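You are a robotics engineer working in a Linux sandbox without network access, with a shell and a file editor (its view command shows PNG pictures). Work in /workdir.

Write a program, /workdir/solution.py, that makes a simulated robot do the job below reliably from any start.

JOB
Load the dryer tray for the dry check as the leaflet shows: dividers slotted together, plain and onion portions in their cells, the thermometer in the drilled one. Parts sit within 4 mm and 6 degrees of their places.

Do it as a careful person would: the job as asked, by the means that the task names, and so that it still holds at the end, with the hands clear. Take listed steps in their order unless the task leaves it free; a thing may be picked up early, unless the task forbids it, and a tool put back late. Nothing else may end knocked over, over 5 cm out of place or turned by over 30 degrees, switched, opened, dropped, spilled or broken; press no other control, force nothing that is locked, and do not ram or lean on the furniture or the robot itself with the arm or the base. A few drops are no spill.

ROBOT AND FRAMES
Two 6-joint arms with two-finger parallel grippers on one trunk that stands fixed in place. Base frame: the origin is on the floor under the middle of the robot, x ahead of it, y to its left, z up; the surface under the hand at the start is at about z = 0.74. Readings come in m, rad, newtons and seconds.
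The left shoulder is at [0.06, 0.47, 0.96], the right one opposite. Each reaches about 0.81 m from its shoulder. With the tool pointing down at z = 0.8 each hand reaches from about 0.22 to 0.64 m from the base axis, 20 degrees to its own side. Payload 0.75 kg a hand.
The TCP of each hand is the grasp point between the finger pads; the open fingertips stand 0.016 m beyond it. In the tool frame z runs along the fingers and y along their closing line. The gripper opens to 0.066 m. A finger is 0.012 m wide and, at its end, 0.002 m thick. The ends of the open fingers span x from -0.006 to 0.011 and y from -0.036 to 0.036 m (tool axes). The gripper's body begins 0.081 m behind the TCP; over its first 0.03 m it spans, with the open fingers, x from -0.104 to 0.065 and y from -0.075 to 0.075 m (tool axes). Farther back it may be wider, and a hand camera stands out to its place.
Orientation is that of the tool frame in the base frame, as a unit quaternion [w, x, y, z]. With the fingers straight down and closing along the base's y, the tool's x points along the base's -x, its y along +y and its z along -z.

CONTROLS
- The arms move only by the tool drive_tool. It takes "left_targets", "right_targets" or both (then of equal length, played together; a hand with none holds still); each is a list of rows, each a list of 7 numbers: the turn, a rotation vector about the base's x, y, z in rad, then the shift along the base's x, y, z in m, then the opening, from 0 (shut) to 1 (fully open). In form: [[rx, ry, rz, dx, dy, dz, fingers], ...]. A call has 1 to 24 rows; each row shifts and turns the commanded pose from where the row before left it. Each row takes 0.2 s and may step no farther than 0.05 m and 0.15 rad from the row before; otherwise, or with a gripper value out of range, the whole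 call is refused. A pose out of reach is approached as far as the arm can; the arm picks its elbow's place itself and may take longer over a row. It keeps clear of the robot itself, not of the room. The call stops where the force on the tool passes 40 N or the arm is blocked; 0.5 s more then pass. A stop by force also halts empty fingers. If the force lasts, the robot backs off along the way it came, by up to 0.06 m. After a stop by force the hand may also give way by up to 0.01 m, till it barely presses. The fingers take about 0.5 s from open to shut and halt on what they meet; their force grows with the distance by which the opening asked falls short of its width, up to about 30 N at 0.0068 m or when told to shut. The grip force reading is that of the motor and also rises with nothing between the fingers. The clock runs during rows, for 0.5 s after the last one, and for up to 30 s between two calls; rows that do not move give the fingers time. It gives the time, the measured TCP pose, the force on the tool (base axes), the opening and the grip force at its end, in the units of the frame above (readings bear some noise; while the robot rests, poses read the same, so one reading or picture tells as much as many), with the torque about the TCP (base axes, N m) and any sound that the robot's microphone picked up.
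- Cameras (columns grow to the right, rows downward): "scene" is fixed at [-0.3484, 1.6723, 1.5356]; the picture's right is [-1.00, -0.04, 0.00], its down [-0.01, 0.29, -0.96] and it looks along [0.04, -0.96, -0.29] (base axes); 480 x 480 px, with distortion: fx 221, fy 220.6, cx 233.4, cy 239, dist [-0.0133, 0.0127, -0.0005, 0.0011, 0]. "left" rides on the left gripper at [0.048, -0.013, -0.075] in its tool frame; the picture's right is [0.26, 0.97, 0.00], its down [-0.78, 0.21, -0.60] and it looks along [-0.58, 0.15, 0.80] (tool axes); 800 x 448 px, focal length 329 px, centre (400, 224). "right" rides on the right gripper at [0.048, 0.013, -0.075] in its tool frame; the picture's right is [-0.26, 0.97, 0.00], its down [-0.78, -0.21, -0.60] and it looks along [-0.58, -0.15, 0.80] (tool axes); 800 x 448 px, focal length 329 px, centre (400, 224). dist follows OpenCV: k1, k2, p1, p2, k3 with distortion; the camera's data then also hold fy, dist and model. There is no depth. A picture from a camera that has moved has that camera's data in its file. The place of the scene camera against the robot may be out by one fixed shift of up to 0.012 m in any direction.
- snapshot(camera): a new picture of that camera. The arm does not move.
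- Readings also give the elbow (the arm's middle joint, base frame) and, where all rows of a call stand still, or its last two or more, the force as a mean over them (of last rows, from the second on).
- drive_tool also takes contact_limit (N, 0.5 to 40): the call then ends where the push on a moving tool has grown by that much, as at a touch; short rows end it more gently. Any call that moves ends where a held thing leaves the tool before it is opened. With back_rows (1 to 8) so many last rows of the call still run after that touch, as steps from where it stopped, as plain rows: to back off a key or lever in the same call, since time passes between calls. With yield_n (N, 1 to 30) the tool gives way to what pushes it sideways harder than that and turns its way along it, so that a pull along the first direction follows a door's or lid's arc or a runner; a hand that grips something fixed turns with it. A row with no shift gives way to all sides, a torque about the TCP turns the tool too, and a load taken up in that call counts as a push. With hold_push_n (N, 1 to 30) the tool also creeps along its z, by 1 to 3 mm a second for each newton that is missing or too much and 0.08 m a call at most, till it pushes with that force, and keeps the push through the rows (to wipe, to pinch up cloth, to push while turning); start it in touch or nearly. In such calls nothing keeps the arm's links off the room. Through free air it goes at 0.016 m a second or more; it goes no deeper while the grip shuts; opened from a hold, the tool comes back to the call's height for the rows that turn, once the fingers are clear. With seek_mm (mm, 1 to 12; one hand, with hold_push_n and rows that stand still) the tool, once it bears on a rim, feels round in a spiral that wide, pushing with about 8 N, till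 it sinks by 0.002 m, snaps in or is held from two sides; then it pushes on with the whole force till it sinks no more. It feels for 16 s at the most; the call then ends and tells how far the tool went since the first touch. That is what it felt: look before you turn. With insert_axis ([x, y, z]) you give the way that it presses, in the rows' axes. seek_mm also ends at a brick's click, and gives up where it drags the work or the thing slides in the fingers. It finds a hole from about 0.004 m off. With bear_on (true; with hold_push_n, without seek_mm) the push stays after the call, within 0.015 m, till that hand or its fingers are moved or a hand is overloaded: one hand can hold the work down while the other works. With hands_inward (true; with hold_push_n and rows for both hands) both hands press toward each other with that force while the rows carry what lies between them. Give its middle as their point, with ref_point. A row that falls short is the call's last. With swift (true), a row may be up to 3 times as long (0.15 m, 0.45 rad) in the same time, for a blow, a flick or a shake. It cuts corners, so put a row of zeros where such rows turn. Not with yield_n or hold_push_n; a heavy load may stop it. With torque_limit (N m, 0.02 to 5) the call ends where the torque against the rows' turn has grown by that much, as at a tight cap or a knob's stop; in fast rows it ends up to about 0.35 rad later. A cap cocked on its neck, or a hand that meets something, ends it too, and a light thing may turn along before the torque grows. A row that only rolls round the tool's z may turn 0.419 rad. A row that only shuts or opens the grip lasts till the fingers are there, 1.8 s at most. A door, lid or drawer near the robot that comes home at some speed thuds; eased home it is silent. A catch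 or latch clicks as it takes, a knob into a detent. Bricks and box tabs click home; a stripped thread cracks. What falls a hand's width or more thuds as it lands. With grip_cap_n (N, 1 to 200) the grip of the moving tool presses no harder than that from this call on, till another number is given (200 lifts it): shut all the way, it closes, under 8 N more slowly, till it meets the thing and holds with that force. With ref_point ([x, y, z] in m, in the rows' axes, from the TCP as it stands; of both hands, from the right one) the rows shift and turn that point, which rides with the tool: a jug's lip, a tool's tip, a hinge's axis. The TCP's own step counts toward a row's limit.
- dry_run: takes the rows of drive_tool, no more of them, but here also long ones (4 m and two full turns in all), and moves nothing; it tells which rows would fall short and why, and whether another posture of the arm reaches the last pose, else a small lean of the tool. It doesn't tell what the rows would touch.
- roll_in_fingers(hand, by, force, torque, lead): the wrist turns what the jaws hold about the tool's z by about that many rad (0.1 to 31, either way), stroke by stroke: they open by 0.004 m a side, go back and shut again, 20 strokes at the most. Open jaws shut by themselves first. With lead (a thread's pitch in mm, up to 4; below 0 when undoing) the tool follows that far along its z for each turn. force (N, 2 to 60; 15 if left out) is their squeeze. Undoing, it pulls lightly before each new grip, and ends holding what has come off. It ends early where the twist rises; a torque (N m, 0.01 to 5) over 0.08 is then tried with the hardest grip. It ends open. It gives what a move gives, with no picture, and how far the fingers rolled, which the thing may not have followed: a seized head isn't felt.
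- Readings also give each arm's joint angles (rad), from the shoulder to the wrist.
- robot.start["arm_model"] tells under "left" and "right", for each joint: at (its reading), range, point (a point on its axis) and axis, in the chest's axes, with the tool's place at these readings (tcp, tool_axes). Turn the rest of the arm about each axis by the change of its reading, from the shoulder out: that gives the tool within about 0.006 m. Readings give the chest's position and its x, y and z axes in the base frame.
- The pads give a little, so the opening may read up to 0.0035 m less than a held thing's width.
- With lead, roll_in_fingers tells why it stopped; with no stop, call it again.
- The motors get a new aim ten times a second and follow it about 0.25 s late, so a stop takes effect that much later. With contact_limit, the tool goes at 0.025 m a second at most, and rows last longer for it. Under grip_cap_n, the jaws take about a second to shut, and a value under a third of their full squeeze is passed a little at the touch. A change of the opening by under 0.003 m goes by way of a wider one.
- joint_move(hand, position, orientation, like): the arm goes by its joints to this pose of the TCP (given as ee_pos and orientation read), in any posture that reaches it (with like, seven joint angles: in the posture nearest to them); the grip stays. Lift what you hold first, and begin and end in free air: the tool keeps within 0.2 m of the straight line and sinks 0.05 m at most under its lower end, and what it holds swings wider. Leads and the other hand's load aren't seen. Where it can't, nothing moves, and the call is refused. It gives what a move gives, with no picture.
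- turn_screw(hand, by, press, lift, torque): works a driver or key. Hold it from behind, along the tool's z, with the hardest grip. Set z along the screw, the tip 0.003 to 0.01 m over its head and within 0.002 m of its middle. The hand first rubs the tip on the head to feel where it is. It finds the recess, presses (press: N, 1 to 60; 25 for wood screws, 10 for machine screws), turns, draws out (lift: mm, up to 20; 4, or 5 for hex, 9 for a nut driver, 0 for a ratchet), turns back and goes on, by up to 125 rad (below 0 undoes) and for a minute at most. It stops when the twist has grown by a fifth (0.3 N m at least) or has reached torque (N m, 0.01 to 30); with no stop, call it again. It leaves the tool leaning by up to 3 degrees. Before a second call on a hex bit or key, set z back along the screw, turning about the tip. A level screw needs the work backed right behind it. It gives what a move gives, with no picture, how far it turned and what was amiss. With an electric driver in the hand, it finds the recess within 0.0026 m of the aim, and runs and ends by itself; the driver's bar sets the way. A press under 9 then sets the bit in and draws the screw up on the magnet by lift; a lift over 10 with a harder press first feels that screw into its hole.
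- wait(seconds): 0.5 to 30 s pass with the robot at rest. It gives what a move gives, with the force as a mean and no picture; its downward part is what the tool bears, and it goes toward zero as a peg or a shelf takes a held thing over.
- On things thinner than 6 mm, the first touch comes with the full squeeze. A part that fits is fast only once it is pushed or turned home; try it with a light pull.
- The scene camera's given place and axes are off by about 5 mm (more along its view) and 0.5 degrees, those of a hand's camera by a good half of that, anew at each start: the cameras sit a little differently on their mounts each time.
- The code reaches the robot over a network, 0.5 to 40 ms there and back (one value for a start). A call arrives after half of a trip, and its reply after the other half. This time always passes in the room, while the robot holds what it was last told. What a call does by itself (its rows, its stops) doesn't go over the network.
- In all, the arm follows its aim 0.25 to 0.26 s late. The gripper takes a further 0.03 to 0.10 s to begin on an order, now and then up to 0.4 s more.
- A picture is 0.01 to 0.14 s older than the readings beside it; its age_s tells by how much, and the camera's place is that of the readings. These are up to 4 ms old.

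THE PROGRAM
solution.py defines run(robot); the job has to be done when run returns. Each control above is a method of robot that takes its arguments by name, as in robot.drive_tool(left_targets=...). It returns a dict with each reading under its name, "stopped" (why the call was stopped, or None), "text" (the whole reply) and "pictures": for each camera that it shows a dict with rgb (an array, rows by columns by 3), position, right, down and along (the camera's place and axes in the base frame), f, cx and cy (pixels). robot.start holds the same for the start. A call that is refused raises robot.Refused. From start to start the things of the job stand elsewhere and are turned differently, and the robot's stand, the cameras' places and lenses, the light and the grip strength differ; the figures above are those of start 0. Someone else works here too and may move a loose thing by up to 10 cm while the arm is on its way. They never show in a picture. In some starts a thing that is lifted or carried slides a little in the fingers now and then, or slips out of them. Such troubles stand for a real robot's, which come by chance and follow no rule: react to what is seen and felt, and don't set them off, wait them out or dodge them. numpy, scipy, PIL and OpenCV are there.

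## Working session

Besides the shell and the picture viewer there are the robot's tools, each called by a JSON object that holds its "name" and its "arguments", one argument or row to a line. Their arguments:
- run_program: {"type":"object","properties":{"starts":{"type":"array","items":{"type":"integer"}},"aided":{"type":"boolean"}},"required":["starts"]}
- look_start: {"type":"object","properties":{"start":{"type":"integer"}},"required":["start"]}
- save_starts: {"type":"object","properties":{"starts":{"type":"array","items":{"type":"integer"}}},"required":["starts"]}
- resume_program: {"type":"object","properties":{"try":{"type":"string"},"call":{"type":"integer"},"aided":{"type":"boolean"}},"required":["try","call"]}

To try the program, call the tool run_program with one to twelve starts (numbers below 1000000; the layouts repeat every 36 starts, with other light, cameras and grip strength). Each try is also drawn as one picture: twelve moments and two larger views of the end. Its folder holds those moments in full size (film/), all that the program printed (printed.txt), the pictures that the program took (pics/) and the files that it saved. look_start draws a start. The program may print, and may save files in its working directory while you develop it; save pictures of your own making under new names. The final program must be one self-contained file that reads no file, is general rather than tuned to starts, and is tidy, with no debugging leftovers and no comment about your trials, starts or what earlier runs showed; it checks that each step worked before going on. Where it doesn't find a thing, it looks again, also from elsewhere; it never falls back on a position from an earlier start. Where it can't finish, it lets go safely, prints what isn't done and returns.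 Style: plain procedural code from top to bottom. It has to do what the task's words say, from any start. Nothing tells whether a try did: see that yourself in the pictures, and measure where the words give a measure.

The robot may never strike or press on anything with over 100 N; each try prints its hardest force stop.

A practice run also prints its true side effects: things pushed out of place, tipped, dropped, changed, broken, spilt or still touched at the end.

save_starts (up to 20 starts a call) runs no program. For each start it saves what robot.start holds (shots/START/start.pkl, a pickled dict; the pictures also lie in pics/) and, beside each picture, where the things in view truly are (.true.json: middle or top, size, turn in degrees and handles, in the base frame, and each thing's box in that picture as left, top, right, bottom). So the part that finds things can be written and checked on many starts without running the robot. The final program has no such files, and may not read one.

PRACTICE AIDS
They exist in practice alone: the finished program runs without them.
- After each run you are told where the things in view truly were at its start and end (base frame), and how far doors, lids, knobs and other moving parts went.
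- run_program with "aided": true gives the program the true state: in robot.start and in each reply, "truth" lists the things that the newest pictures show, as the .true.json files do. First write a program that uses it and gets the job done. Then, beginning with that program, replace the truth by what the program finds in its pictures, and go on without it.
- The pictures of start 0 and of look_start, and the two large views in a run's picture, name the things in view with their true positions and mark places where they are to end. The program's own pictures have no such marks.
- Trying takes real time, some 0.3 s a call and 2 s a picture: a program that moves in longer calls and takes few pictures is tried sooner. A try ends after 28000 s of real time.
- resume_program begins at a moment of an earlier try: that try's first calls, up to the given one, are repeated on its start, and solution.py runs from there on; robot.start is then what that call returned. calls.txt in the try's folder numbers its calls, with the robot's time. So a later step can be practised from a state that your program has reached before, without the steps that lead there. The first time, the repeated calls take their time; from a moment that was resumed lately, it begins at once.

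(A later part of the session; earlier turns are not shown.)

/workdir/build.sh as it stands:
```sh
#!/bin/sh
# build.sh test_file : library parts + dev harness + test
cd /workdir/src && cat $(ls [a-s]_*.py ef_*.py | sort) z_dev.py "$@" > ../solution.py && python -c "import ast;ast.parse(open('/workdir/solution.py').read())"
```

```bash
cd /workdir && cat src/k_job.py src/z_dev.py src/t_job.py; cat nt.sh mm.py rp.py sv.py off.py ed.py
```

```text
# ------------------------------------------------------------------ loading the tray

def cells(*spots):
    """Places for portions in the tray's frame, whose x runs to the robot's right and whose y away from it."""
    return [shift(column * 0.0995, row * 0.0465, 0.0035) for column, row in spots]


STEPS = {"long": [shift(z=0.0005)],
         "cross": [flat(x, 0, 0.0005, np.pi / 2) for x in (0.05, -0.05, 0.15, -0.15)],
         "plain": cells((-1, 1), (-1, -1), (-2, 1), (-2, -1)),
         "onion": cells((0, 1), (0, -1), (1, 1), (1, -1), (2, 1)),
         "drilled": cells((2, -1))}
AIMED, ALLOWED = {"long": 0.0016, "cross": 0.0026, "portion": 0.0026}, 0.0037
NEAREST_TRAY, EASY = 0.44, 3.0


def lies_at(thing, pose, tolerance=None):
    """Whether a thing lies at a pose, either way round."""
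    local, tolerance = inverse(pose) @ thing.pose, tolerance or thing.tolerance
    angle = np.arccos(min(abs(local[0, 0]), 1))
    return (np.linalg.norm(local[:3, 3]) < tolerance and local[2, 2] > 0.995
            and angle < tolerance / (0.15 if thing.name == "long" else 0.045))


def next_step(w):
    """The leaflet's first step that is not done: its sort of thing, its open places, and the things for them."""
    for sort, places in STEPS.items():
        goals = [w.tray.pose @ place for place in places]
        things = [thing for thing in w.things if thing.sort == sort]
        goals_left = [goal for goal in goals if not any(lies_at(thing, goal) for thing in things)]
        if goals_left:
            return sort, goals_left, [thing for thing in things
                                      if not any(lies_at(thing, goal) for goal in goals)]
    return None


def free_way(w, direction):
    """How far the tray can slide toward the robot (-1) or away from it (1), and the thing that stops it."""
    stops, half = [(np.inf, None)], w.tray.kind.size / 2
    for thing in w.things[2:]:
        along, across, _ = place_of(inverse(w.tray.pose) @ thing.pose, CORNERS * thing.kind.size).T
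        if not thing.in_tray and max(along.min(), -along.max()) < half[0] + 0.006 and across.mean() * direction > 0:
            stops.append(((across * direction).min() - half[1] - 0.02, thing))
    return min(stops, key=lambda stop: stop[0])


def slide_tray(w, goal):
    w.subject = w.tray
    plan = plan_move(w, w.tray, w.tray.pose, goal)
    if plan is None:
        raise Trouble("the tray's rim is out of reach")
    slide(w, plan)


def free_spots(w, thing):
    """Level spots beside the tray's way where a thing can be put, the nearest first."""
    if thing.name == "long":
        return [w.tray.pose @ shift(0, y, 0.0005) for y in (-0.04, -0.06)]
    around = obstacles(surroundings(w) + boxes_of(other for other in w.things[1:] if other is not thing))
    body = np.array(list(itertools.product(np.linspace(-0.5, 0.5, 9), (-0.5, 0, 0.5), [0]))) * thing.kind.size
    spots = []
    for x, y, yaw in itertools.product(np.arange(-0.15, 0.16, 0.025), both_ways(np.arange(0.32, 0.55, 0.025)),
                                       np.radians([0, 45, 90, 135])):
        pose = resting(w, thing.name, *(w.board.pose[:2, 3] + (x, y)), yaw)
        points = place_of(pose, body)
        if (pose[2, 2] > 0.9999 and np.abs(points[:, 1] - w.tray.pose[1, 3]).min() > 0.275
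                and clearance(around, points) > 0.015):
            spots.append(pose)
    return sorted(spots, key=lambda pose: np.linalg.norm(pose[:3, 3] - thing.pose[:3, 3]))


def move_on(w, thing, spots, goal=None):
    """Carry a thing to the first of these spots that it can be taken to, and on from there to any goal."""
    for limit, spot in itertools.product((EASY, 25), spots[:60]):
        plan = plan_move(w, thing, thing.pose, spot, limit)
        if plan and (goal is None or plan_move(w, thing, spot, goal)):
            w.subject = thing
            carry(w, plan, w.tray if over_tray(w, *spot[:2, 3]) else w.board)
            return True
    return False


def put_aside(w, thing):
    if not move_on(w, thing, free_spots(w, thing)):
        raise Trouble(f"the {thing.name} is in the way")


def load(w, plan):
    """Take a thing to its place in the tray. A cross divider goes by the notch that the long one has there."""
    thing = w.subject = plan.thing
    long = next(other for other in w.things if other.name == "long")
    if thing.in_tray and abs(thing.pose[2, 3] - plan.end[2, 3]) < 0.002 and lies_at(thing, plan.end, 0.015):
        start = inverse(w.tray.pose) @ thing.pose
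        slide(w, plan)
        for other in w.things:
            if thing is long and other.name == "cross" and other.in_tray:
                other.pose, other.inspected = long.pose @ inverse(w.tray.pose @ start) @ other.pose, False
                other.tolerance = ROUGHLY
    elif thing.name == "cross":
        level = w.tray.pose @ about(2, np.pi * (long.pose[:3, 0] @ w.tray.pose[:3, 0] < 0)) @ STEPS["long"][0]
        plan.end = long.pose @ inverse(level) @ plan.end
        carry(w, plan, long)
    else:
        carry(w, plan, w.tray)


def inspect(w):
    """Measure all that lies in the tray. What was set down since the last time has to lie close to its place."""
    w.subject = None
    views = survey(w, 0)
    take_stock(w, views)
    for thing in w.things:
        if thing.name in COUNTS:
            thing.tolerance = ALLOWED if thing.inspected else min(AIMED[thing.name] + 0.0003 * thing.handled, ALLOWED)
        thing.inspected = True
    note(w, "inspect", views)
    find_again(w)


def advance(w, sort, goals, things):
    """Bring one thing to its place or, failing that, do something that makes it possible."""
    if not things:
        raise Trouble(f"no {sort} one is left")
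    strays = [thing for thing in things if thing.in_tray]
    goal = goals[0]
    if strays:
        things = strays[:1]
        goal = next((goal for goal in goals if lies_at(things[0], goal, 0.03)), goal)
    plans = [plan_move(w, thing, thing.pose, goal) for thing in things]
    plan = min(filter(None, plans), key=lambda plan: plan.cost - 10 * plan.thing.pose[0, 3], default=None)
    gap, blocker = free_way(w, -1)
    wanted = w.tray.pose[0, 3] - NEAREST_TRAY
    note(w, "plan", sort, plan, gap, wanted)
    if (plan is None or plan.cost > EASY) and min(gap, wanted) > 0.02:
        slide_tray(w, shift(-min(gap, wanted)) @ w.tray.pose)
    elif plan:
        load(w, plan)
    elif wanted > 0.02:
        put_aside(w, blocker)
    elif not any(move_on(w, thing, goals[1:] + free_spots(w, thing), goal) for thing in things):
        raise Trouble(f"no {sort} one can be brought to its place")


def recover(w):
    """After a trouble: let go, and find the thing again that was being handled."""
    withdraw(w)
    thing, w.subject = w.subject, None
    if thing is w.tray:
        w.surveys += 1
        views = survey(w, w.surveys)
        move_to(w, w.tray, find_tray(w, views).pose)
        refit(w, views, w.tray, LYING, (0.015, 0.008, 0.004, 0.002, 0.001))
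    else:
        find_again(w, thing)


# ---- dev harness
import pickle as _pickle, time as _time, traceback as _tb
class Spy:
    def __init__(s,robot):
        s._r=robot; s.start=robot.start; s.Refused=robot.Refused; s.log=[('start',{},robot.start)]; s.t0=_time.time(); s.truth=robot.start.get('truth'); s.n=0; s.marks=0; s.last=robot.start; s.out=open('notes.txt','w')
    def __getattr__(s,name):
        f=getattr(s._r,name)
        def g(**kw):
            r=f(**kw); s.n+=1
            if 'left_ee_pos' in r: s.last=r
            if r.get('truth'): s.truth=r['truth']
            s.log.append((name,kw,{k:v for k,v in r.items() if k!='pictures'})); return r
        return g
    def save(s):
        _pickle.dump(s.log,open('log.pkl','wb')); print('calls',s.n,'pictures',sum(l[0]=='snapshot' for l in s.log),'real s',round(_time.time()-s.t0),'cpu',round(_time.process_time()))
np.set_printoptions(precision=1,suppress=True,linewidth=200)
def mm(step): return ' '.join('%.1f'%v for v in np.r_[step[:3]*1000,np.degrees(step[3:])])
_NAMES={'long':'long','cross':'cross','portion':'portion','tray':'dryer tray','thermometer':'button thermom'}
def true_of(w,thing):
    T=[x for x in (w.robot.truth or []) if _NAMES[thing.name] in x['name']]
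    x=min(T,key=lambda x:np.linalg.norm(np.array(x['centre'])-where(w,thing)[:3,3]),default=None)
    return x if x and np.linalg.norm(np.array(x['centre'])-where(w,thing)[:3,3])<0.11 else None
def desc(p):
    if p is None: return 'none'
    return ' '.join('%s lean%d off%d yaw%d'%(h,round(np.degrees(np.arcsin(np.clip(-g[2,0],-1,1)))),place_of(g,(0,0,.01))[0]*1000,np.degrees(yaw_of(p.end@g@about(1,np.pi)))) for h,g in p.grips.items())+' cost %.1f from %s'%(p.cost,mm(p.thing.pose[:3,3]))
def checkpoint(w):
    r,m=w.robot,getattr(w,'measured',None);w.robot=w.measured=None
    _pickle.dump(w,open('cp_%d.pkl'%r.n,'wb'));w.robot,w.measured=r,m
    print(r.n,'checkpoint',file=r.out,flush=True)
def resume(robot,path):
    w=_pickle.load(open(path,'rb'));w.robot=robot;robot.n=int(path.split('cp_')[1][:-4])
    for t in w.things: t.kind=KINDS[t.name]
    return w
def keep(w,tag,data):
    r,m=w.robot,getattr(w,'measured',None);w.robot=w.measured=None
    _pickle.dump((w,data),open('k_%d_%s.pkl'%(r.n,tag),'wb'));w.robot,w.measured=r,m
def note(w,what,thing=None,v=None,*more):
    R=w.robot;t=''
    if R is None or not hasattr(R,'out'): return
    if what=='plan': print(R.n,'== plan',thing,desc(v),'gap %.3f wanted %.3f'%more,file=R.out,flush=True);return
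    if what=='inspect':
        keep(w,'inspect',(w.tray,[SimpleNamespace(**{**v.__dict__,'colours':None}) for v in thing],R.truth));print(R.n,'inspect tray-home',mm(step_between(w.home,w.tray.pose)),'%.2f'%w.tray.seen,file=R.out)
        tr=true_of(w,w.tray)
        for t in w.things:
            if t.in_tray and t.sort in STEPS:
                b=inverse(w.tray.pose)@t.pose;g=min(STEPS[t.sort],key=lambda g:np.linalg.norm(g[:3,3]-b[:3,3]));x=true_of(w,t);s=''
                if x and tr and np.linalg.norm(np.array(x['centre'])-t.pose[:3,3])<.02: s='true '+mm((inverse(flat(*tr['centre'],np.radians(tr['yaw'])))@flat(*x['centre'],0))[:3,3]-g[:3,3])
                print('  ',t.sort,mm(g[:2,3]),'off',mm(b[:3,3]-g[:3,3]),'y%.1f'%((np.degrees(yaw_of(b)-yaw_of(g))+90)%180-90),'%.2f/%.2f'%(t.seen,t.ends_seen),'ok' if lies_at(t,w.tray.pose@g) else 'BAD',s,file=R.out,flush=True)
        return
    if not hasattr(thing,'name'): print(R.n,what,thing if thing is not None else '',v if v is not None else '',*more,file=R.out,flush=True);return
    if what in('before','held','placed','slid to','found'):
        if what!='found' or len(w.measured)<60: keep(w,what.split()[0],(thing,[SimpleNamespace(**{**v.__dict__,'colours':None}) for v in {id(f.view):f.view for f in w.measured}.values()],R.truth))
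        ims={}
        for f in w.measured:
            im=ims.setdefault(id(f.view),np.ascontiguousarray(f.view.rgb[:,:,::-1]))
            for a,b,c in zip(f.pixels,f.normals*(f.gaps/f.scale)[:,None],f.clear): cv2.line(im,tuple(np.round(a*16).astype(int)),tuple(np.round((a+b*3*c)*16).astype(int)),(0,255,255) if c else (0,0,255),1,cv2.LINE_AA,4)
        for j,im in enumerate(list(ims.values())[:3]):
            im=np.ascontiguousarray(im[::-1,::-1]);cv2.putText(im,f'{R.n} {what} {thing.name}',(5,20),0,0.7,(255,255,255),2);cv2.imwrite(f'm{R.n:04d}_{j}.jpg',im)
        t='seen %.2f/%.2f n%d'%(thing.seen,thing.ends_seen,thing.shown)
        if thing.name=='portion' and what in('before','found'): t+=' %s %.2f %.2f q%.0f'%(thing.sort,*getattr(thing,'features',(0,0)),thing.sighting)
        x,tr=true_of(w,thing),true_of(w,w.tray)
        if x and tr:
            a=inverse(flat(*tr['centre'],np.radians(tr['yaw'])))@flat(*x['centre'],np.radians(x['yaw']));b=inverse(w.tray.pose)@where(w,thing)
            if thing is w.tray: a=flat(*tr['centre'],np.radians(tr['yaw']));b=thing.pose
            t+=" | true %.0f %.0f %.0f y%.0f t%s est-true %s y%.1f"%(*a[:3,3]*1000,np.degrees(yaw_of(a)),x['tilt'],mm(b[:3,3]-a[:3,3]),(np.degrees(yaw_of(b)-yaw_of(a))+90)%180-90)
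    if what in('shut',): t='w '+' '.join('%.1f'%(a.width*1000) for a in w.arms.values())
    print(R.n,what,thing.name,'' if v is None else mm(v),t,*['%.2f'%x for x in more],file=R.out,flush=True)
RESUME=None
def run(robot):
    robot=Spy(robot)
    try:
        if RESUME: w=resume(robot,RESUME)
        else:
            w=SimpleNamespace(robot=robot,arms={h:new_arm(h,robot.start) for h in HANDS},things=[],surveys=0,subject=None)
            views=survey(w,0)
            calibrate(w,views)
            take_stock(w,views)
            w.home=w.tray.pose
            spot=odd_spots(w,views,1)[0];near=best_views(views,spot,4)
            sc,P=match_lying(w,near,[clear_of_known(w,v) for v in near],spot,.016)
            w.things.append(new_thing('thermometer',P))
            note(w,'things',[(t.sort,mm(t.pose[:3,3]),round(t.seen,2)) for t in w.things],sc)
        troubles=0
        while troubles<3:
            checkpoint(w)
            try:
                step=next_step(w)
                fresh={t.name for t in w.things if not t.inspected and t.in_tray}
                if fresh and step is None or fresh-{'portion'} and step[0] not in COUNTS: inspect(w)
                elif step is None: break
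                else: advance(w,*step)
            except Trouble as e:
                troubles+=1
                print(robot.n,'TROUBLE',e);note(w,'TROUBLE',str(e))
                try: recover(w)
                except Trouble as e: print(robot.n,'TROUBLE in recover',e)
        if troubles<3:
            slide_tray(w,w.home)
            inspect(w)
        go_to(w,{})
    except Exception: _tb.print_exc()
    finally: robot.save()
#!/bin/sh
# compact notes
grep -v -E "checkpoint|aslant|level|^[0-9]+ (down|entry|shut|things)" runs/$1*/notes.txt | sed -e 's/ 0\.0/ 0/g; s/ -0\.0/ 0/g; s/est-true/e/; s/seen //; s/| true/|/' | cut -c1-140
import sys,cv2,numpy as np,glob
# mm.py run cols scale names...
run=glob.glob(f'runs/{sys.argv[1]}*')[0];cols=int(sys.argv[2]);sc=float(sys.argv[3]);ims=[]
for n in sys.argv[4:]:
    n,_,j=n.partition('_')
    for f in sorted(glob.glob(f'{run}/m{int(n):04d}_{j or "*"}.jpg')): ims.append(cv2.resize(cv2.imread(f),None,fx=sc,fy=sc,interpolation=cv2.INTER_AREA if sc<1 else cv2.INTER_CUBIC))
while len(ims)%cols: ims.append(np.zeros_like(ims[0]))
cv2.imwrite('v/m.png',np.vstack([np.hstack(ims[i:i+cols]) for i in range(0,len(ims),cols)]))
# replay kept fits: rp.py run  [calls]
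import sys,pickle,glob,numpy as np,solution as S
np.set_printoptions(precision=1,suppress=True,linewidth=200)
def get(f):
    w,(thing,views,truth)=pickle.load(open(f,'rb'))
    for t in w.things: t.kind=S.KINDS[t.name]
    thing.kind=S.KINDS[thing.name]
    w.robot=S.SimpleNamespace(truth=truth)
    return w,thing,views
def files(run,tag='*'):
    return sorted(glob.glob(f'runs/{run}*/k_*_{tag}.pkl'),key=lambda f:(f.split('/')[1],int(f.split('k_')[1].split('_')[0])))
def truepose(w,thing):
    x=S.true_of(w,thing)
    return None if x is None else S.flat(*x['centre'],np.radians(x['yaw']))
def err(w,thing):
    a,t=truepose(w,thing),truepose(w,w.tray)
    if a is None or t is None: return None
    a=S.inverse(t)@a;b=S.inverse(w.tray.pose)@S.where(w,thing)
    return np.r_[(b[:3,3]-a[:3,3])*1000,(np.degrees(S.yaw_of(b)-S.yaw_of(a))+90)%180-90]
# offline survey of a run -> cached calibrated world
import pickle,glob,os,sys,numpy as np,cv2,solution as S,off
from types import SimpleNamespace as NS
def views_of(run,first=0,count=20,w=None):
    d=glob.glob(f'runs/{run}*')[0];L=pickle.load(open(d+'/log.pkl','rb'));st=L[0][2]
    pics=sorted((f for f in glob.glob(d+'/pics/*.png') if not os.path.basename(f).startswith('000')),key=lambda f:int(os.path.basename(f).split('_')[0]))
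    w=w or NS(arms={h:S.new_arm(h,st) for h in S.HANDS},things=[],surveys=0,subject=None);views=[];k=0
    for i,(name,kw,r) in enumerate(L[1:]):
        if name=='snapshot':
            if first<=k<first+count:
                assert kw['camera'] in pics[k]
                rep={'pictures':{kw['camera']:{'rgb':cv2.imread(pics[k])[...,::-1]}}}
                w.robot=NS(snapshot=lambda camera:rep);views.append(S.look(w,kw['camera'],S.SURVEYING));views[-1].call=i+1
            k+=1
            if k>=first+count: break
        elif 'left_ee_pos' in r:
            for a in w.arms.values(): S.read_arm(a,r)
    w.robot=None
    return w,views
def world(run,fresh=False):
    f=f'v/w_{run}.pkl'
    if fresh or not os.path.exists(f):
        w,views=views_of(run);S.calibrate(w,views);w.measured=None
        for v in views: v.colours=None
        pickle.dump((w,views),open(f,'wb'))
    w,views=pickle.load(open(f,'rb'))
    for t in w.things: t.kind=S.KINDS[t.name]
    return w,views
RUNS=['010_start0','010_start14','010_start15','010_start17','010_start22','010_start30','014_start1','016_start37','016_start53']
import pickle,sys,glob,json,time,numpy as np,cv2
import solution as S
np.set_printoptions(precision=3,suppress=True,linewidth=200)
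from types import SimpleNamespace as NS
def load(run,upto=None):
    L=pickle.load(open(glob.glob(f'runs/{run}*')[0]+'/log.pkl','rb'));st=L[0][2]
    w=NS(arms={h:S.new_arm(h,st) for h in S.HANDS},things=[]);views=[]
    for i,(name,kw,r) in enumerate(L[1:upto]):
        if name=='snapshot':
            if kw['camera']=='scene': continue
            w.robot=NS(snapshot=lambda camera:r);views.append(S.look(w,kw['camera']));views[-1].call=i+1
        elif 'left_ee_pos' in r:
            for a in w.arms.values(): S.read_arm(a,r)
    return w,views,L
def truth(start):
    T={}
    for s in(start%36,start%36+36,start%36+72):
        for f in glob.glob(f'shots/{s}/pics/*.true.json'):
            j=json.load(open(f))
            for t in (j if isinstance(j,list) else j['things']): T[(t['name'],tuple(np.round(t['centre'],2)))]=t
    return list(T.values())
def draw(w,view,measured=(),things=None):
    im=np.ascontiguousarray(view.rgb[:,:,::-1]);m=S.clear_of_fingers(view)
    cv2.drawContours(im,cv2.findContours(m,cv2.RETR_LIST,cv2.CHAIN_APPROX_NONE)[0],-1,(255,0,255),1)
    for f in measured:
        if f.view is view:
            for a,n,d in zip(f.pixels,f.normals,f.gaps/f.scale):
                cv2.line(im,tuple(np.round(a*16).astype(int)),tuple(np.round((a+n*d*3)*16).astype(int)),(0,255,255),1,cv2.LINE_AA,4)
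    return im[::-1,::-1]
def sheet(ims,cols,sc,out='v/m.png'):
    ims=[cv2.resize(np.ascontiguousarray(i),None,fx=sc,fy=sc,interpolation=cv2.INTER_AREA if sc<1 else cv2.INTER_CUBIC) for i in ims]
    while len(ims)%cols: ims.append(np.zeros_like(ims[0]))
    cv2.imwrite(out,np.vstack([np.hstack(ims[i:i+cols]) for i in range(0,len(ims),cols)]))
def compare(w,T,verbose=True):
    out=[]
    for t in w.things:
        c=[x for x in T if t.name in x['name']]
        if not c: continue
        x=min(c,key=lambda x:np.linalg.norm(np.array(x['centre'])-t.pose[:3,3]))
        d=(t.pose[:3,3]-x['centre'])*1000;dy=(np.degrees(S.yaw_of(t.pose))-x['yaw']+90)%180-90
        out.append(np.r_[d,dy])
        if verbose: print(f"{x['name'][:14]:14}",d,round(dy,1),'tilt',round(np.degrees(np.arccos(min(1,t.pose[2,2])))),x['tilt'],'seen %.2f'%t.seen,'score %.2f'%getattr(t,'score',0))
    return np.array(out)
def cal(run):
    w,views,fingers=pickle.load(open(f'v/cal_{run}.pkl','rb'))
    for t in w.things+fingers: t.kind=S.KINDS[t.name]
    return w,views,fingers
def gauge(w,T):
    "pose G with estimate = G @ truth, from the dividers"
    A=[];B=[]
    for t in w.things:
        if t.name in('long','cross'):
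            x=min((x for x in T if t.name in x['name']),key=lambda x:np.linalg.norm(np.array(x['centre'])-t.pose[:3,3]))
            if np.linalg.norm(np.array(x['centre'])-t.pose[:3,3])<0.015:
                P=S.flat(*x['centre'],np.radians(x['yaw']))
                e=np.array([[-.08,0,0],[.08,0,0]])*(3 if t.name=='long' else 1)
                a=S.place_of(P,e);b=S.place_of(t.pose,e)
                if np.linalg.norm(a[0]-b[0])>.05:b=b[::-1]
                A+=list(a);B+=list(b)
    A=np.array(A)[:,:2];B=np.array(B)[:,:2];a=A-A.mean(0);b=B-B.mean(0)
    th=np.arctan2((a[:,0]*b[:,1]-a[:,1]*b[:,0]).sum(),(a*b).sum());G=S.about(2,th);G[:2,3]=B.mean(0)-G[:2,:2]@A.mean(0)
    return G
def crop(w,view,pose,size,px=300,pad=1.25,edges=True):
    cam=S.camera_in(view);P=S.place_of(pose,S.CORNERS*size);p,d=S.pixels_of(view.arm,cam,P)
    if d.min()<0.03 or (np.abs(p.mean(0)-view.arm.centre)>view.arm.centre-10).any(): return None
    c=(p.min(0)+p.max(0))/2;r=(p.max(0)-p.min(0)).max()/2*pad;k=px/2/r
    M=np.array([[-k,0,px/2+k*c[0]],[0,-k,px/2+k*c[1]]])
    im=cv2.warpAffine(np.ascontiguousarray(view.rgb[:,:,::-1]),M,(px,px),flags=cv2.INTER_CUBIC)
    im=np.uint8(255*(im/255.)**0.75)
    q=np.int32((p@M[:,:2].T+M[:,2])*16)
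    if edges:
      for i in range(8):
        for j in(1,2,4):
            if not i&j: cv2.line(im,tuple(q[i]),tuple(q[i|j]),(0,255,255),1,cv2.LINE_AA,4)
    return im,r
def sub(path,a,b,cnt=1):
    path='/workdir/src/'+path if not path.startswith('/') else path
    s=open(path).read()
    assert a in s,(path,a)
    open(path,'w').write(s.replace(a,b) if cnt==0 else s.replace(a,b,cnt))
def fn(path,name,new):
    "replace a whole top-level def"
    import re
    path='/workdir/src/'+path
    s=open(path).read()
    m=re.search(r'^def '+name+r'\(.*?(?=^\S|\Z)',s,re.S|re.M)
    m=re.search(r'^def '+name+r'\([^\n]*\n(?:(?:[ \t][^\n]*)?\n)*',s,re.M)
    assert m,(path,name)
    open(path,'w').write(s[:m.start()]+(new.strip('\n')+'\n\n\n' if new.strip() else '')+s[m.end():])
```

```bash
cd /workdir && ./build.sh t_job.py && ls runs | tail -5
```

```text
016_start37
016_start53
017_start37
017_start53
018_start53
```

{"name": "run_program", "arguments": {
  "starts": [37,53],
  "aided": true
}}

```text
start 37: the program ran to its end; ended at 986 s after 622 calls; force stops 0; side effects: none; picture: runs/019_start37/film.png
truly, at the start (base frame, m): dryer tray middle [0.579, 0.02, 0.758], turned -90.0 degrees; long divider middle [0.431, 0.02, 0.756], turned -90.0 degrees; cross divider middle [0.348, 0.135, 0.756], turned -90.0 degrees; cross divider middle [0.348, -0.095, 0.756], turned -90.0 degrees; cross divider middle [0.388, 0.135, 0.756], turned -90.0 degrees; cross divider middle [0.388, -0.095, 0.756], turned -90.0 degrees; plain beef portion middle [0.331, 0.331, 0.759], turned -86.0 degrees; plain beef portion middle [0.406, 0.425, 0.759], turned -3.0 degrees; plain beef portion middle [0.449, 0.54, 0.751], turned -1.0 degrees; plain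 beef portion middle [0.565, 0.509, 0.755], turned -69.0 degrees; onion beef portion middle [0.386, -0.295, 0.759], turned 3.0 degrees; onion beef portion middle [0.345, -0.452, 0.756], turned -74.0 degrees; onion beef portion middle [0.448, -0.507, 0.751], turned -105.0 degrees; onion beef portion middle [0.507, -0.36, 0.759], turned 99.0 degrees; onion beef portion middle [0.626, -0.295, 0.759], turned 3.0 degrees; drilled onion portion middle [0.623, -0.424, 0.759], turned -178.0 degrees
truly, at the end (base frame, m): dryer tray middle [0.578, 0.02, 0.758], turned -90.0 degrees; long divider middle [0.579, 0.02, 0.759], turned -90.0 degrees; cross divider middle [0.58, 0.168, 0.759], turned 180.0 degrees; plain beef portion middle [0.533, 0.219, 0.762], turned 90.0 degrees; plain beef portion middle [0.626, 0.218, 0.762], turned -90.0 degrees; plain beef portion middle [0.625, 0.118, 0.762], turned -90.0 degrees; onion beef portion middle [0.533, -0.08, 0.762], turned -90.0 degrees; onion beef portion middle [0.623, -0.18, 0.762], turned 89.0 degrees; onion beef portion middle [0.624, -0.079, 0.762], turned -90.0 degrees; onion beef portion middle [0.626, 0.019, 0.762], turned 90.0 degrees; drilled onion portion middle [0.53, -0.179, 0.762], turned 89.0 degrees; thermometer stand middle [0.636, 0.38, 0.758], turned -90.0 degrees
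211 TROUBLE the fingers are held up on their way to the cross
438 TROUBLE the portion is not where it was
calls 622 pictures 224 real s 940 cpu 176

start 53: the program ran to its end; ended at 845 s after 548 calls; force stops 1, the hardest at 40 N; side effects: none; picture: runs/019_start53/film.png
truly, at the start (base frame, m): dryer tray middle [0.528, 0.027, 0.758], turned -90.0 degrees; long divider middle [0.38, 0.027, 0.756], turned -90.0 degrees; cross divider middle [0.298, 0.143, 0.756], turned -90.0 degrees; cross divider middle [0.297, -0.087, 0.756], turned -90.0 degrees; cross divider middle [0.338, 0.142, 0.756], turned -90.0 degrees; cross divider middle [0.337, -0.088, 0.756], turned -90.0 degrees; plain beef portion middle [0.462, 0.41, 0.759], turned -74.0 degrees; plain beef portion middle [0.357, 0.432, 0.759], turned -3.0 degrees; plain beef portion middle [0.672, 0.38, 0.756], turned -6.0 degrees; plain beef portion middle [0.444, 0.544, 0.751], turned -35.0 degrees; onion beef portion middle [0.334, -0.288, 0.759], turned 3.0 degrees; onion beef portion middle [0.548, -0.492, 0.751], turned 63.0 degrees; onion beef portion middle [0.454, -0.288, 0.759], turned -5.0 degrees; onion beef portion middle [0.541, -0.374, 0.759], turned -9.0 degrees; onion beef portion middle [0.39, -0.378, 0.759], turned -20.0 degrees; drilled onion portion middle [0.399, -0.482, 0.751], turned -175.0 degrees
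truly, at the end (base frame, m): dryer tray middle [0.444, 0.027, 0.758], turned -90.0 degrees; long divider middle [0.445, 0.03, 0.759], turned -91.0 degrees; cross divider middle [0.444, -0.118, 0.759], turned 179.0 degrees; cross divider middle [0.446, 0.079, 0.759], turned -177.0 degrees; cross divider middle [0.444, -0.02, 0.759], turned 179.0 degrees; plain beef portion middle [0.397, 0.128, 0.762], turned 90.0 degrees; plain beef portion middle [0.398, 0.226, 0.762], turned -91.0 degrees; plain beef portion middle [0.491, 0.131, 0.762], turned -89.0 degrees; onion beef portion middle [0.334, -0.288, 0.759], turned 3.0 degrees; onion beef portion middle [0.491, 0.028, 0.762], turned 90.0 degrees; onion beef portion middle [0.454, -0.288, 0.759], turned -5.0 degrees; onion beef portion middle [0.542, -0.371, 0.759], turned -8.0 degrees; onion beef portion middle [0.39, -0.378, 0.759], turned -20.0 degrees; drilled onion portion middle [0.399, -0.482, 0.751], turned -175.0 degrees; thermometer stand middle [0.587, 0.386, 0.758], turned -90.0 degrees
411 TROUBLE a move was stopped: stopped in row 2 (right hand): the force on the tool passed its limit at 40 N (the readings are from after the stop); the commanded pose is now the measured one
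457 TROUBLE the portion does not go down into its place
538 TROUBLE the portion does not go down into its place
calls 548 pictures 158 real s 831 cpu 132
```

```bash
cd /workdir && ./nt.sh 019_start37 | awk 'length($0)>0' | cut -c1-125
```

```text
30 == plan long left lean5 off190 yaw-89 right lean10 off-215 yaw90 cost 0.5 from 437.4 21.8 756.1 gap 006 wanted 0.145
35 before long 1.0 1.1 0 0 0 0 0.81/0.72 n519 | -0 -148 -2 y0 t0 e -1.1 1.2 -0.8 y-0.0
43 held long 0.2 0.6 0 0 0 0 0.79/0.91 n65 | 0 -1 31 y0 t0 e -1.1 0.5 -1.2 y0.0
45 lower long 0.6 0 -0.2 
50 placed long 0.8 -0.3 -0.3 0 0 -0.1 0.72/0.84 n342 | 1 0 1 y0 t0 e -0.7 0.8 -0.8 y-0.1
50 == plan cross right lean40 off-23 yaw0 cost 3.8 from 393.3 136.5 756.1 gap 062 wanted 0.146
55 before tray -0.8 0.5 0 0 0 0.2 0.81/0.87 n101 | 578 20 758 y-90 t0 e 7.0 3.2 0.8 y0.6
63 slid tray 0.7 0.8 -1.5 
68 slid to tray 0.3 -0.6 0 0 0 0 0.88/0.91 n132 | 517 20 758 y-90 t0 e 6.7 2.4 0.8 y0.6
68 == plan cross right lean20 off-17 yaw0 cost 1.1 from 395.1 -93.3 756.1 gap 001 wanted 084
71 before cross 1.0 0.9 0 0 0 0.1 0.65/0.81 n167 | 115 -129 -2 y0 t0 e -1.4 0.1 -0.7 y-0.1
80 held cross 0.5 -0.5 -0.4 0.3 0.1 -0.3 0.64/0.97 n172 | 53 1 29 y-90 t0 e -1.6 -0.1 0.1 y-0.0
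84 lower cross 0.7 -1.6 -1.2 
85 lower again cross 0.3 -1.0 -2.1 
90 placed cross -0.7 1.5 0 0 0 -0.1 0.91/0.97 n206 | 51 1 1 y-90 t0 e -2.2 -0.9 -0.8 y-0.2
90 == plan cross left lean10 off-17 yaw0 cost 0.6 from 393.3 136.5 756.1 gap 001 wanted 084
94 before cross -1.2 0.4 0 0 0 -0.3 0.84/0.88 n181 | -115 -129 -2 y0 t0 e -4.0 -1.3 -0.7 y-0.5
103 held cross 0.4 0.4 -0.1 -0.1 0 0.1 0.68/0.97 n188 | -49 1 29 y-90 t0 e -2.3 -0.1 -0.7 y0.0
106 lower cross -0.5 0.8 -2.8 
111 placed cross -0.4 -0.9 0 0 0 0.3 0.86/0.93 n209 | -47 1 1 y-90 t0 e -1.8 -0.6 -0.8 y0.3
111 == plan cross right lean0 off-17 yaw0 cost 0.4 from 355.0 -93.4 755.9 gap 032 wanted 084
114 before cross 1.0 0.6 0 0 0 0.1 0.81/0.89 n205 | 115 -169 -2 y0 t0 e -2.5 0.7 -0.8 y0.3
124 held cross 0.4 -0.8 0.9 0.3 0.1 -0.1 0.79/0.97 n168 | 152 0 29 y-90 t0 e -1.2 -0.2 -1.4 y-0.1
127 lower cross -0.7 -0.6 0.1 
132 placed cross -0.5 1.7 -0.1 0 0 0.1 0.89/0.98 n237 | 151 1 1 y-90 t0 e -2.4 -0.8 -0.8 y0.0
132 == plan cross left lean0 off17 yaw0 cost 0.4 from 353.4 136.5 756.0 gap 039 wanted 084
136 before cross -1.3 0.3 0 0 0 -0.2 0.91/0.96 n174 | -115 -169 -2 y0 t0 e -3.9 -2.0 -0.9 y-0.4
147 held cross 0.6 0.8 0.5 -0.4 0.2 -0.4 0.81/0.97 n175 | -147 2 30 y-90 t0 e -2.5 -1.1 -0.7 y0.3
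151 lower cross -0.4 -0.5 -7.3 
154 held cross 0.1 0.6 1.4 -0.8 0 -0.4 0.83/0.97 n181 | -146 2 28 y-90 t1 e -3.0 -1.4 -2.6 y0.5
158 lower cross -0.4 0.9 -2.9 
163 placed cross 0.3 -1.9 -0.1 0 0 -0.4 0.91/0.88 n206 | -146 2 1 y-90 t0 e -1.8 -0.7 -0.9 y-0.4
193 inspect tray-home -60.7 -0.9 0.1 0 0 0 0.89
   long 0 0 off 0.3 0.8 -0.3 y-0.1 0.61/0.90 ok true 2.0 2.0 0.5
   cross -150.0 0 off 3.9 1.7 -0.3 y-0.6 0.83/0.92 BAD 
   cross -50.0 0 off 3.3 0.5 -0.2 y0.0 0.88/0.94 BAD 
   cross 50.0 0 off 1.1 0.6 -0.2 y0.2 0.82/0.95 ok 
   cross 150.0 0 off -0.4 0.7 -0.3 y-0.0 0.83/0.93 ok 
193 == plan cross left lean-5 off17 yaw-179 cost 0.8 from 524.9 168.2 759.2 gap 032 wanted 084
197 before cross -0.8 -0.5 0 0 0 0.1 0.88/0.77 n157 | -146 2 1 y-90 t0 e -0.3 -0.3 -0.8 y-0.7
201 slid cross -0.4 -0.3 -0.4 
205 slid to cross 0.3 -1.1 0 0 0 -0.1 0.75/0.94 n144 | -149 1 1 y-90 t0 e -1.1 -0.6 -0.5 y0.0
205 == plan cross left lean-10 off-17 yaw-179 cost 0.7 from 523.4 67.1 759.3 gap 031 wanted 083
208 before cross 0.4 4.2 0 0 0 0.1 0.94/0.90 n130 | -50 1 1 y-90 t0 e 3.1 -0.5 -0.7 y0.0
211 TROUBLE the fingers are held up on their way to the cross 
220 found cross  0.77/0.94 n253 | -50 1 1 y-90 t0 e 1.0 -0.3 -0.7 y0.1
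250 inspect tray-home -61.0 -0.8 0.1 0 0 0.1 0.90
   long 0 0 off 1.2 1.2 -0.3 y-0.2 0.59/0.72 ok true -1.0 2.0 0.5
   cross -150.0 0 off 0.8 1.0 0 y-0.1 0.84/0.94 ok 
   cross -50.0 0 off 0.1 0.8 -0.1 y-0.2 0.86/0.92 ok 
   cross 50.0 0 off -1.8 0.7 -0.2 y0.2 0.81/0.94 ok 
   cross 150.0 0 off -3.7 0.8 -0.3 y-0.3 0.84/0.94 BAD 
250 == plan cross right lean-5 off17 yaw-179 cost 0.8 from 526.5 -124.1 759.1 gap 031 wanted 084
254 before cross -0.8 1.0 0 0 0 0 0.71/0.85 n166 | 147 1 1 y-90 t0 e -0.7 -0.3 -0.8 y-0.3
259 slid cross -0.8 -0.9 -1.0 
263 slid to cross 1.2 1.7 0 0 0 -0.1 0.65/0.84 n150 | 148 2 1 y-90 t0 e 0.3 -1.2 -0.5 y-0.0
294 inspect tray-home -61.0 -0.8 0.1 0 0 0 0.89
   long 0 0 off -0.2 1.4 -0.4 y-0.0 0.78/0.95 ok true 0 2.0 0.5
   cross -150.0 0 off 1.5 0.8 0.1 y-0.1 0.83/0.93 ok 
   cross -50.0 0 off 0.1 0.7 0 y-0.1 0.86/0.91 ok 
   cross 50.0 0 off -1.8 0.7 -0.1 y0.2 0.78/0.97 ok 
   cross 150.0 0 off -2.3 1.3 0 y-0.0 0.84/0.94 ok 
294 == plan plain left lean15 off8 yaw-89 cost 0.8 from 568.5 511.8 755.5 gap 031 wanted 084
298 before portion 0.1 0 0 0 0 0 0.94/0.96 n73 plain 01 0.93 q12 | -489 48 -3 y21 t5 e -0.2 0.6 -0.4 y-0.2
306 held portion 0 0.5 -1.8 0.1 -0.3 -0.3 0.88/0.95 n38 | -100 48 35 y1 t1 e -1.1 -0.3 -0.1 y-1.1
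308 lower portion 0.2 0.1 -0.4 
312 placed portion 0.3 0 -0.4 0 0 -0.3 0.89/0.83 n71 | -98 47 4 y0 t0 e -1.5 -0.2 -0.9 y-0.3
312 == plan plain left lean5 off0 yaw-89 cost 0 from 452.8 542.7 751.0 gap 031 wanted 084
315 before portion -0.3 0.4 0 0 0 0.1 0.94/0.97 n84 plain 00 0.95 q8 | -520 -68 -7 y89 t0 e -2.0 1.1 -0.9 y-0.1
322 held portion -1.0 0.2 -1.2 0.1 -0.7 0 0.91/0.97 n49 | -98 -46 34 y0 t1 e -0.7 -0.2 -0.7 y-0.2
324 lower portion 1.8 -1.9 0.1 
325 lower again portion 0.5 1.0 -1.4 
329 placed portion -0.4 -1.2 -0.4 0 0 -0.3 0.91/0.89 n85 | -98 -47 4 y0 t0 e -0.3 0.1 -0.9 y-0.3
329 == plan plain left lean5 off0 yaw-89 cost 0 from 409.7 426.7 759.0 gap 031 wanted 084
332 before portion -0.3 0.4 0 0 0 0 0.94/0.97 n85 plain 01 0.95 q13 | -405 -111 1 y87 t0 e -1.4 -0.5 -0.9 y-0.2
340 held portion 0 0.4 -0.6 0 0.3 0.1 0.89/0.94 n41 | -198 46 34 y0 t1 e -1.0 0.1 -0.1 y-0.4
343 lower portion 0 -1.1 -0.5 
347 placed portion 0.3 -0.2 -0.5 0 0 -0.3 0.80/0.65 n69 | -199 47 4 y0 t0 e 0.2 -0.2 -1.0 y-0.3
347 == plan plain left lean5 off0 yaw90 cost 0 from 335.8 332.2 758.9 gap 031 wanted 084
350 before portion -0.1 -0.4 0 0 0 -0.1 0.94/0.97 n84 plain 01 0.95 q11 | -311 -186 1 y4 t0 e -0.6 0.6 -1.0 y0.3
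358 held portion 0.2 0.2 -0.5 0.1 -0.1 -0.1 0.75/0.67 n52 | -199 -47 36 y180 t1 e 0.3 0.3 -0.8 y0.1
360 lower portion -0.4 -0.2 -0.2 
364 placed portion 0.8 0.7 -0.4 0 0 0.4 0.74/0.83 n85 | -199 -46 4 y-179 t0 e -0.7 0.3 -0.9 y-0.6
364 == plan onion none gap inf wanted 083
368 before tray 0.6 0.5 0 0 0 0 0.92/0.87 n103 | 517 20 758 y-90 t0 e 6.8 2.5 0.9 y0.7
376 slid tray -1.9 -1.0 -2.2 
381 slid to tray 2.3 0.9 0 0 0 0 0.85/0.87 n138 | 437 21 758 y-90 t0 e 5.9 2.4 0.9 y0.7
381 == plan onion right lean30 off-8 yaw90 cost 2.0 from 634.8 -291.8 759.1 gap inf wanted 003
385 before portion -0.3 -1.0 0 0 0 0.5 0.93/0.96 n66 onion 0.87 1.02 q10 | 316 189 1 y93 t0 e 2.6 -1.4 -0.9 y-0.0
392 held portion -0.8 -0.1 -2.4 0 1.0 0 0.77/0.78 n25 | -2 46 37 y180 t1 e 1.5 -0.4 0.2 y0.3
394 lower portion -1.9 -1.1 -3.7 
395 lower again portion -0.1 0.5 -2.0 
399 placed portion 1.0 2.1 -0.4 0 0 0.8 0.86/0.73 n53 | 0 47 4 y180 t0 e -2.1 0.5 -0.9 y0.8
399 == plan onion right lean5 off0 yaw90 cost 0 from 516.8 -357.9 759.1 gap inf wanted 004
403 before portion -1.3 -0.3 0 0 0 -0.1 0.94/0.97 n84 onion 0.88 1.01 q15 | 381 70 1 y-171 t0 e 1.2 -1.7 -0.8 y0.3
411 held portion 0.4 -0.4 -0.6 0 -1.1 0 0.75/0.94 n35 | -0 -46 36 y0 t0 e 0.5 0.4 -0.7 y-0.1
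413 lower portion 1.9 1.9 -0.3 
415 lower again portion -0.3 -1.0 -2.3 
419 placed portion 0.4 3.9 -0.4 0 0 0.3 0.93/0.95 n69 | -3 -46 4 y0 t0 e -0.9 0 -0.9 y0.3
419 == plan onion right lean5 off0 yaw90 cost 0 from 458.9 -505.4 751.0 gap inf wanted 004
422 before portion 0 0.3 0 0 0 0.1 0.94/0.97 n84 onion 0.81 1.00 q9 | 528 11 -7 y-15 t0 e 1.1 -1.4 -0.9 y0.4
429 held portion 0.4 -0.3 -0.9 0.1 -1.2 -0.1 0.88/0.94 n36 | 98 47 35 y0 t0 e 0.8 -0.8 -0.3 y-0.1
431 lower portion 0.8 -0.4 -0.7 
435 placed portion -0.7 16.8 -0.4 0 0 0.4 0.64/0.26 n71 | 99 46 4 y0 t0 e -16.3 0 -0.9 y0.4
435 == plan onion right lean5 off0 yaw90 cost 0 from 490.3 -59.0 762.0 gap inf wanted 003
438 before portion 0.1 0.1 0 0 0 -0.1 0.63/0.15 n68 onion 0.94 1.01 q49 | 99 46 4 y0 t0 e -16.2 -0.1 -0.9 y0.4
438 TROUBLE the portion is not where it was 
447 found portion  0.98/0.99 n232 onion 0.94 1.01 q49 | 99 46 4 y0 t0 e -0.6 0.5 -0.9 y0.2
447 == plan onion right lean5 off0 yaw90 cost 0 from 394.5 -293.8 758.9 gap inf wanted 003
450 before portion -0.7 0.9 0 0 0 -0.4 0.94/0.97 n84 onion 0.92 1.03 q11 | 316 -51 1 y93 t0 e -0.6 -1.2 -1.0 y0.3
457 held portion 0.2 -0.3 -0.4 0 -0.8 0 0.71/0.79 n40 | 99 -47 34 y0 t0 e 0.4 0 -0.4 y-0.1
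459 lower portion -0.8 0.6 -0.9 
463 placed portion 1.6 2.6 -0.4 0 0 0.7 0.93/0.95 n69 | 100 -45 4 y1 t0 e -3.1 0.1 -0.9 y-0.3
463 == plan onion right lean5 off0 yaw90 cost 0 from 355.1 -451.4 756.5 gap inf wanted 004
467 before portion -0.7 -0.1 0 0 0 0.2 0.94/0.97 n84 onion 0.88 1.03 q11 | 473 -92 -2 y16 t7 e 1.3 -1.9 -0.3 y-0.3
475 held portion 0.1 -0.2 -0.1 0 -0.4 -0.1 0.89/0.94 n39 | 198 47 34 y-179 t0 e 0.5 0.2 -0.5 y-0.5
477 lower portion 0.4 0.1 -0.3 
481 placed portion 0.1 0.1 -0.4 0 0 0.2 0.84/0.65 n69 | 199 46 4 y180 t0 e -0.1 0.6 -0.9 y0.2
481 == plan drilled right lean15 off0 yaw-89 cost 0.1 from 633.9 -421.1 759.0 gap inf wanted 003
484 before portion -0.5 -0.6 0 0 0 -0.1 0.92/0.96 n71 drilled 0.86 0.11 q13 | 445 186 1 y-88 t0 e 1.6 0.2 -0.9 y0.5
492 held portion 1.5 -0.5 -1.3 0.1 -1.0 0.3 0.86/0.95 n30 | 199 -46 36 y180 t1 e -1.6 0.5 -0.5 y-0.1
495 lower portion -0.2 -1.2 -2.7 
499 placed portion -0.7 -0.3 -0.4 0 0 -1.6 0.86/0.97 n79 | 199 -47 4 y179 t0 e 0.3 -0.2 -0.9 y-0.6
529 inspect tray-home -142.0 0.3 0.1 0 0 0.2 0.86
   long 0 0 off 0 2.1 -0.3 y0.0 0.69/0.66 ok true 0 1.0 0.5
   cross -150.0 0 off 1.6 0.9 0.1 y-0.2 0.77/0.90 ok 
   cross -50.0 0 off 0 0.6 0 y-0.2 0.63/0.91 ok 
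   cross 50.0 0 off -1.5 0.4 -0.1 y-0.0 0.58/0.93 ok 
   cross 150.0 0 off -2.2 1.1 0 y-0.1 0.79/0.92 ok 
   plain -99.5 -46.5 off 1.4 -0.5 -0.4 y-0.6 0.85/0.91 ok 
   plain -199.0 -46.5 off -0.5 0.7 -0.4 y0.2 0.82/0.92 ok 
   onion 199.0 46.5 off 0.2 -0.2 -0.4 y-0.0 0.94/0.98 ok true 0 -0.5 0.5
   plain -99.5 46.5 off 1.2 0.2 -0.5 y-0.4 0.95/0.97 ok true 1.5 -0.5 0.5
   onion 99.5 46.5 off -0.6 -0.4 -0.4 y0.0 0.95/0.93 ok true -0.5 -0.5 0.5
   onion 0 -46.5 off -3.0 0.9 -0.4 y0.2 0.91/0.95 BAD true -3.0 0.5 0.5
   plain -199.0 46.5 off 0.2 0.3 -0.5 y0.1 0.98/0.99 ok true 0 -0.5 0.5
   drilled 199.0 -46.5 off -0.3 -0.9 -0.4 y-0.9 0.93/0.94 ok true 0 -0.5 0.5
   onion 0 46.5 off -0.4 1.5 -0.4 y0.2 0.94/0.95 ok true 0 0.5 0.5
   onion 99.5 -46.5 off 0.2 1.5 -0.4 y0.9 0.93/0.95 ok true 0.5 1.5 0.5
529 == plan onion left lean5 off0 yaw-89 cost 0 from 397.6 25.8 762.1 gap inf wanted 003
532 before portion -0.1 -1.0 0 0 0 0 0.91/0.67 n52 onion 0.94 1.02 q48 | -3 -46 4 y0 t0 e 0 0.5 -0.9 y0.2
539 slid portion -0.4 0.2 -0.2 
543 slid to portion 0.4 -0.5 0 0 0 0 0.81/0.47 n68 | 1 -46 4 y0 t0 e -0.7 0.2 -0.5 y-0.0
573 inspect tray-home -141.9 0.1 0.2 0 0 0.1 0.87
   long 0 0 off 0 2.0 -0.3 y-0.0 0.73/0.69 ok true 0 1.0 0.5
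   cross -150.0 0 off 1.6 0.9 0.1 y-0.2 0.79/0.90 ok 
   cross -50.0 0 off -0.2 0.7 0.1 y-0.3 0.57/0.88 ok 
   cross 50.0 0 off -1.4 0.5 0 y0.1 0.62/0.89 ok 
   cross 150.0 0 off -2.2 1.2 0 y-0.2 0.78/0.91 ok 
   plain -99.5 -46.5 off 1.2 -0.4 -0.4 y-0.6 0.86/0.90 ok 
   plain -199.0 -46.5 off -0.5 0.8 -0.5 y0.3 0.82/0.90 ok 
   onion 199.0 46.5 off 0.2 -0.4 -0.4 y-0.1 0.93/0.98 ok true 0 -0.5 0.5
   plain -99.5 46.5 off 1.0 0.3 -0.5 y-0.5 0.95/0.96 ok true 1.5 -0.5 0.5
   onion 99.5 46.5 off -0.5 -0.5 -0.4 y-0.0 0.94/0.95 ok true -0.5 -0.5 0.5
   onion 0 -46.5 off 1.5 0.8 0 y-0.0 0.88/0.96 ok true 1.0 0.5 0.5
   plain -199.0 46.5 off 0.3 0.3 -0.5 y0.0 0.98/0.99 ok true 0 -0.5 0.5
   drilled 199.0 -46.5 off -0.2 -0.9 -0.3 y-0.7 0.93/0.94 ok true 0 -0.5 0.5
   onion 0 46.5 off 0 1.4 -0.4 y0.1 0.92/0.95 ok true 0 0.5 0.5
   onion 99.5 -46.5 off 0.2 1.6 -0.3 y0.7 0.93/0.97 ok true 0.5 1.5 0.5
577 before tray -0.4 0.4 0 0 0 0.1 0.90/0.87 n85 | 437 21 758 y-90 t0 e 5.9 2.4 1.0 y0.7
586 slid tray 2.0 0 -0.1 
591 slid to tray -0.3 -0.6 0 0 0 -0.2 0.81/0.91 n102 | 578 20 758 y-90 t0 e 6.5 2.9 0.8 y0.3
621 inspect tray-home -0.6 -0.3 0.2 0 0 -0.3 0.62
   long 0 0 off 0 2.0 -0.3 y-0.0 0.83/0.93 ok true 0 1.0 0.5
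   cross -150.0 0 off 1.7 1.0 0.2 y-0.3 0.80/0.90 ok true 2.0 2.0 0.5
   cross -50.0 0 off -0.2 0.7 0.1 y-0.3 0.57/0.89 ok 
   cross 50.0 0 off -1.4 0.5 0 y0.1 0.51/0.75 ok 
   cross 150.0 0 off -2.4 1.1 0 y-0.1 0.81/0.91 ok 
   plain -99.5 -46.5 off 1.3 0.1 -0.4 y-0.5 0.96/0.91 ok 
   plain -199.0 -46.5 off -0.3 0.9 -0.5 y0.3 0.98/0.98 ok true 0 1.5 0.5
   onion 199.0 46.5 off -0.1 -0.1 -0.4 y-0.0 0.92/0.94 ok true 1.0 -1.5 0.5
   plain -99.5 46.5 off 1.3 0.2 -0.5 y-0.5 0.95/0.96 ok true 1.5 0.5 0.5
   onion 99.5 46.5 off 0.2 -0.4 -0.4 y-1.1 0.93/0.92 ok true -0.5 -0.5 0.5
   onion 0 -46.5 off 1.5 0.8 0 y-0.0 0.91/0.95 ok true 2.0 0.5 0.5
   plain -199.0 46.5 off 0.3 0.5 -0.5 y-0.2 0.95/0.98 ok true 1.0 1.5 0.5
   drilled 199.0 -46.5 off -0.4 -0.7 -0.3 y-1.5 0.95/0.99 ok true 0 -1.5 0.5
   onion 0 46.5 off 0 1.4 -0.4 y0.1 0.90/0.88 ok true 1.0 1.5 0.5
   onion 99.5 -46.5 off 0.4 1.7 -0.3 y0.8 0.95/0.94 ok true 0.5 1.5 0.5
```

View /workdir/runs/019_start37/film.png

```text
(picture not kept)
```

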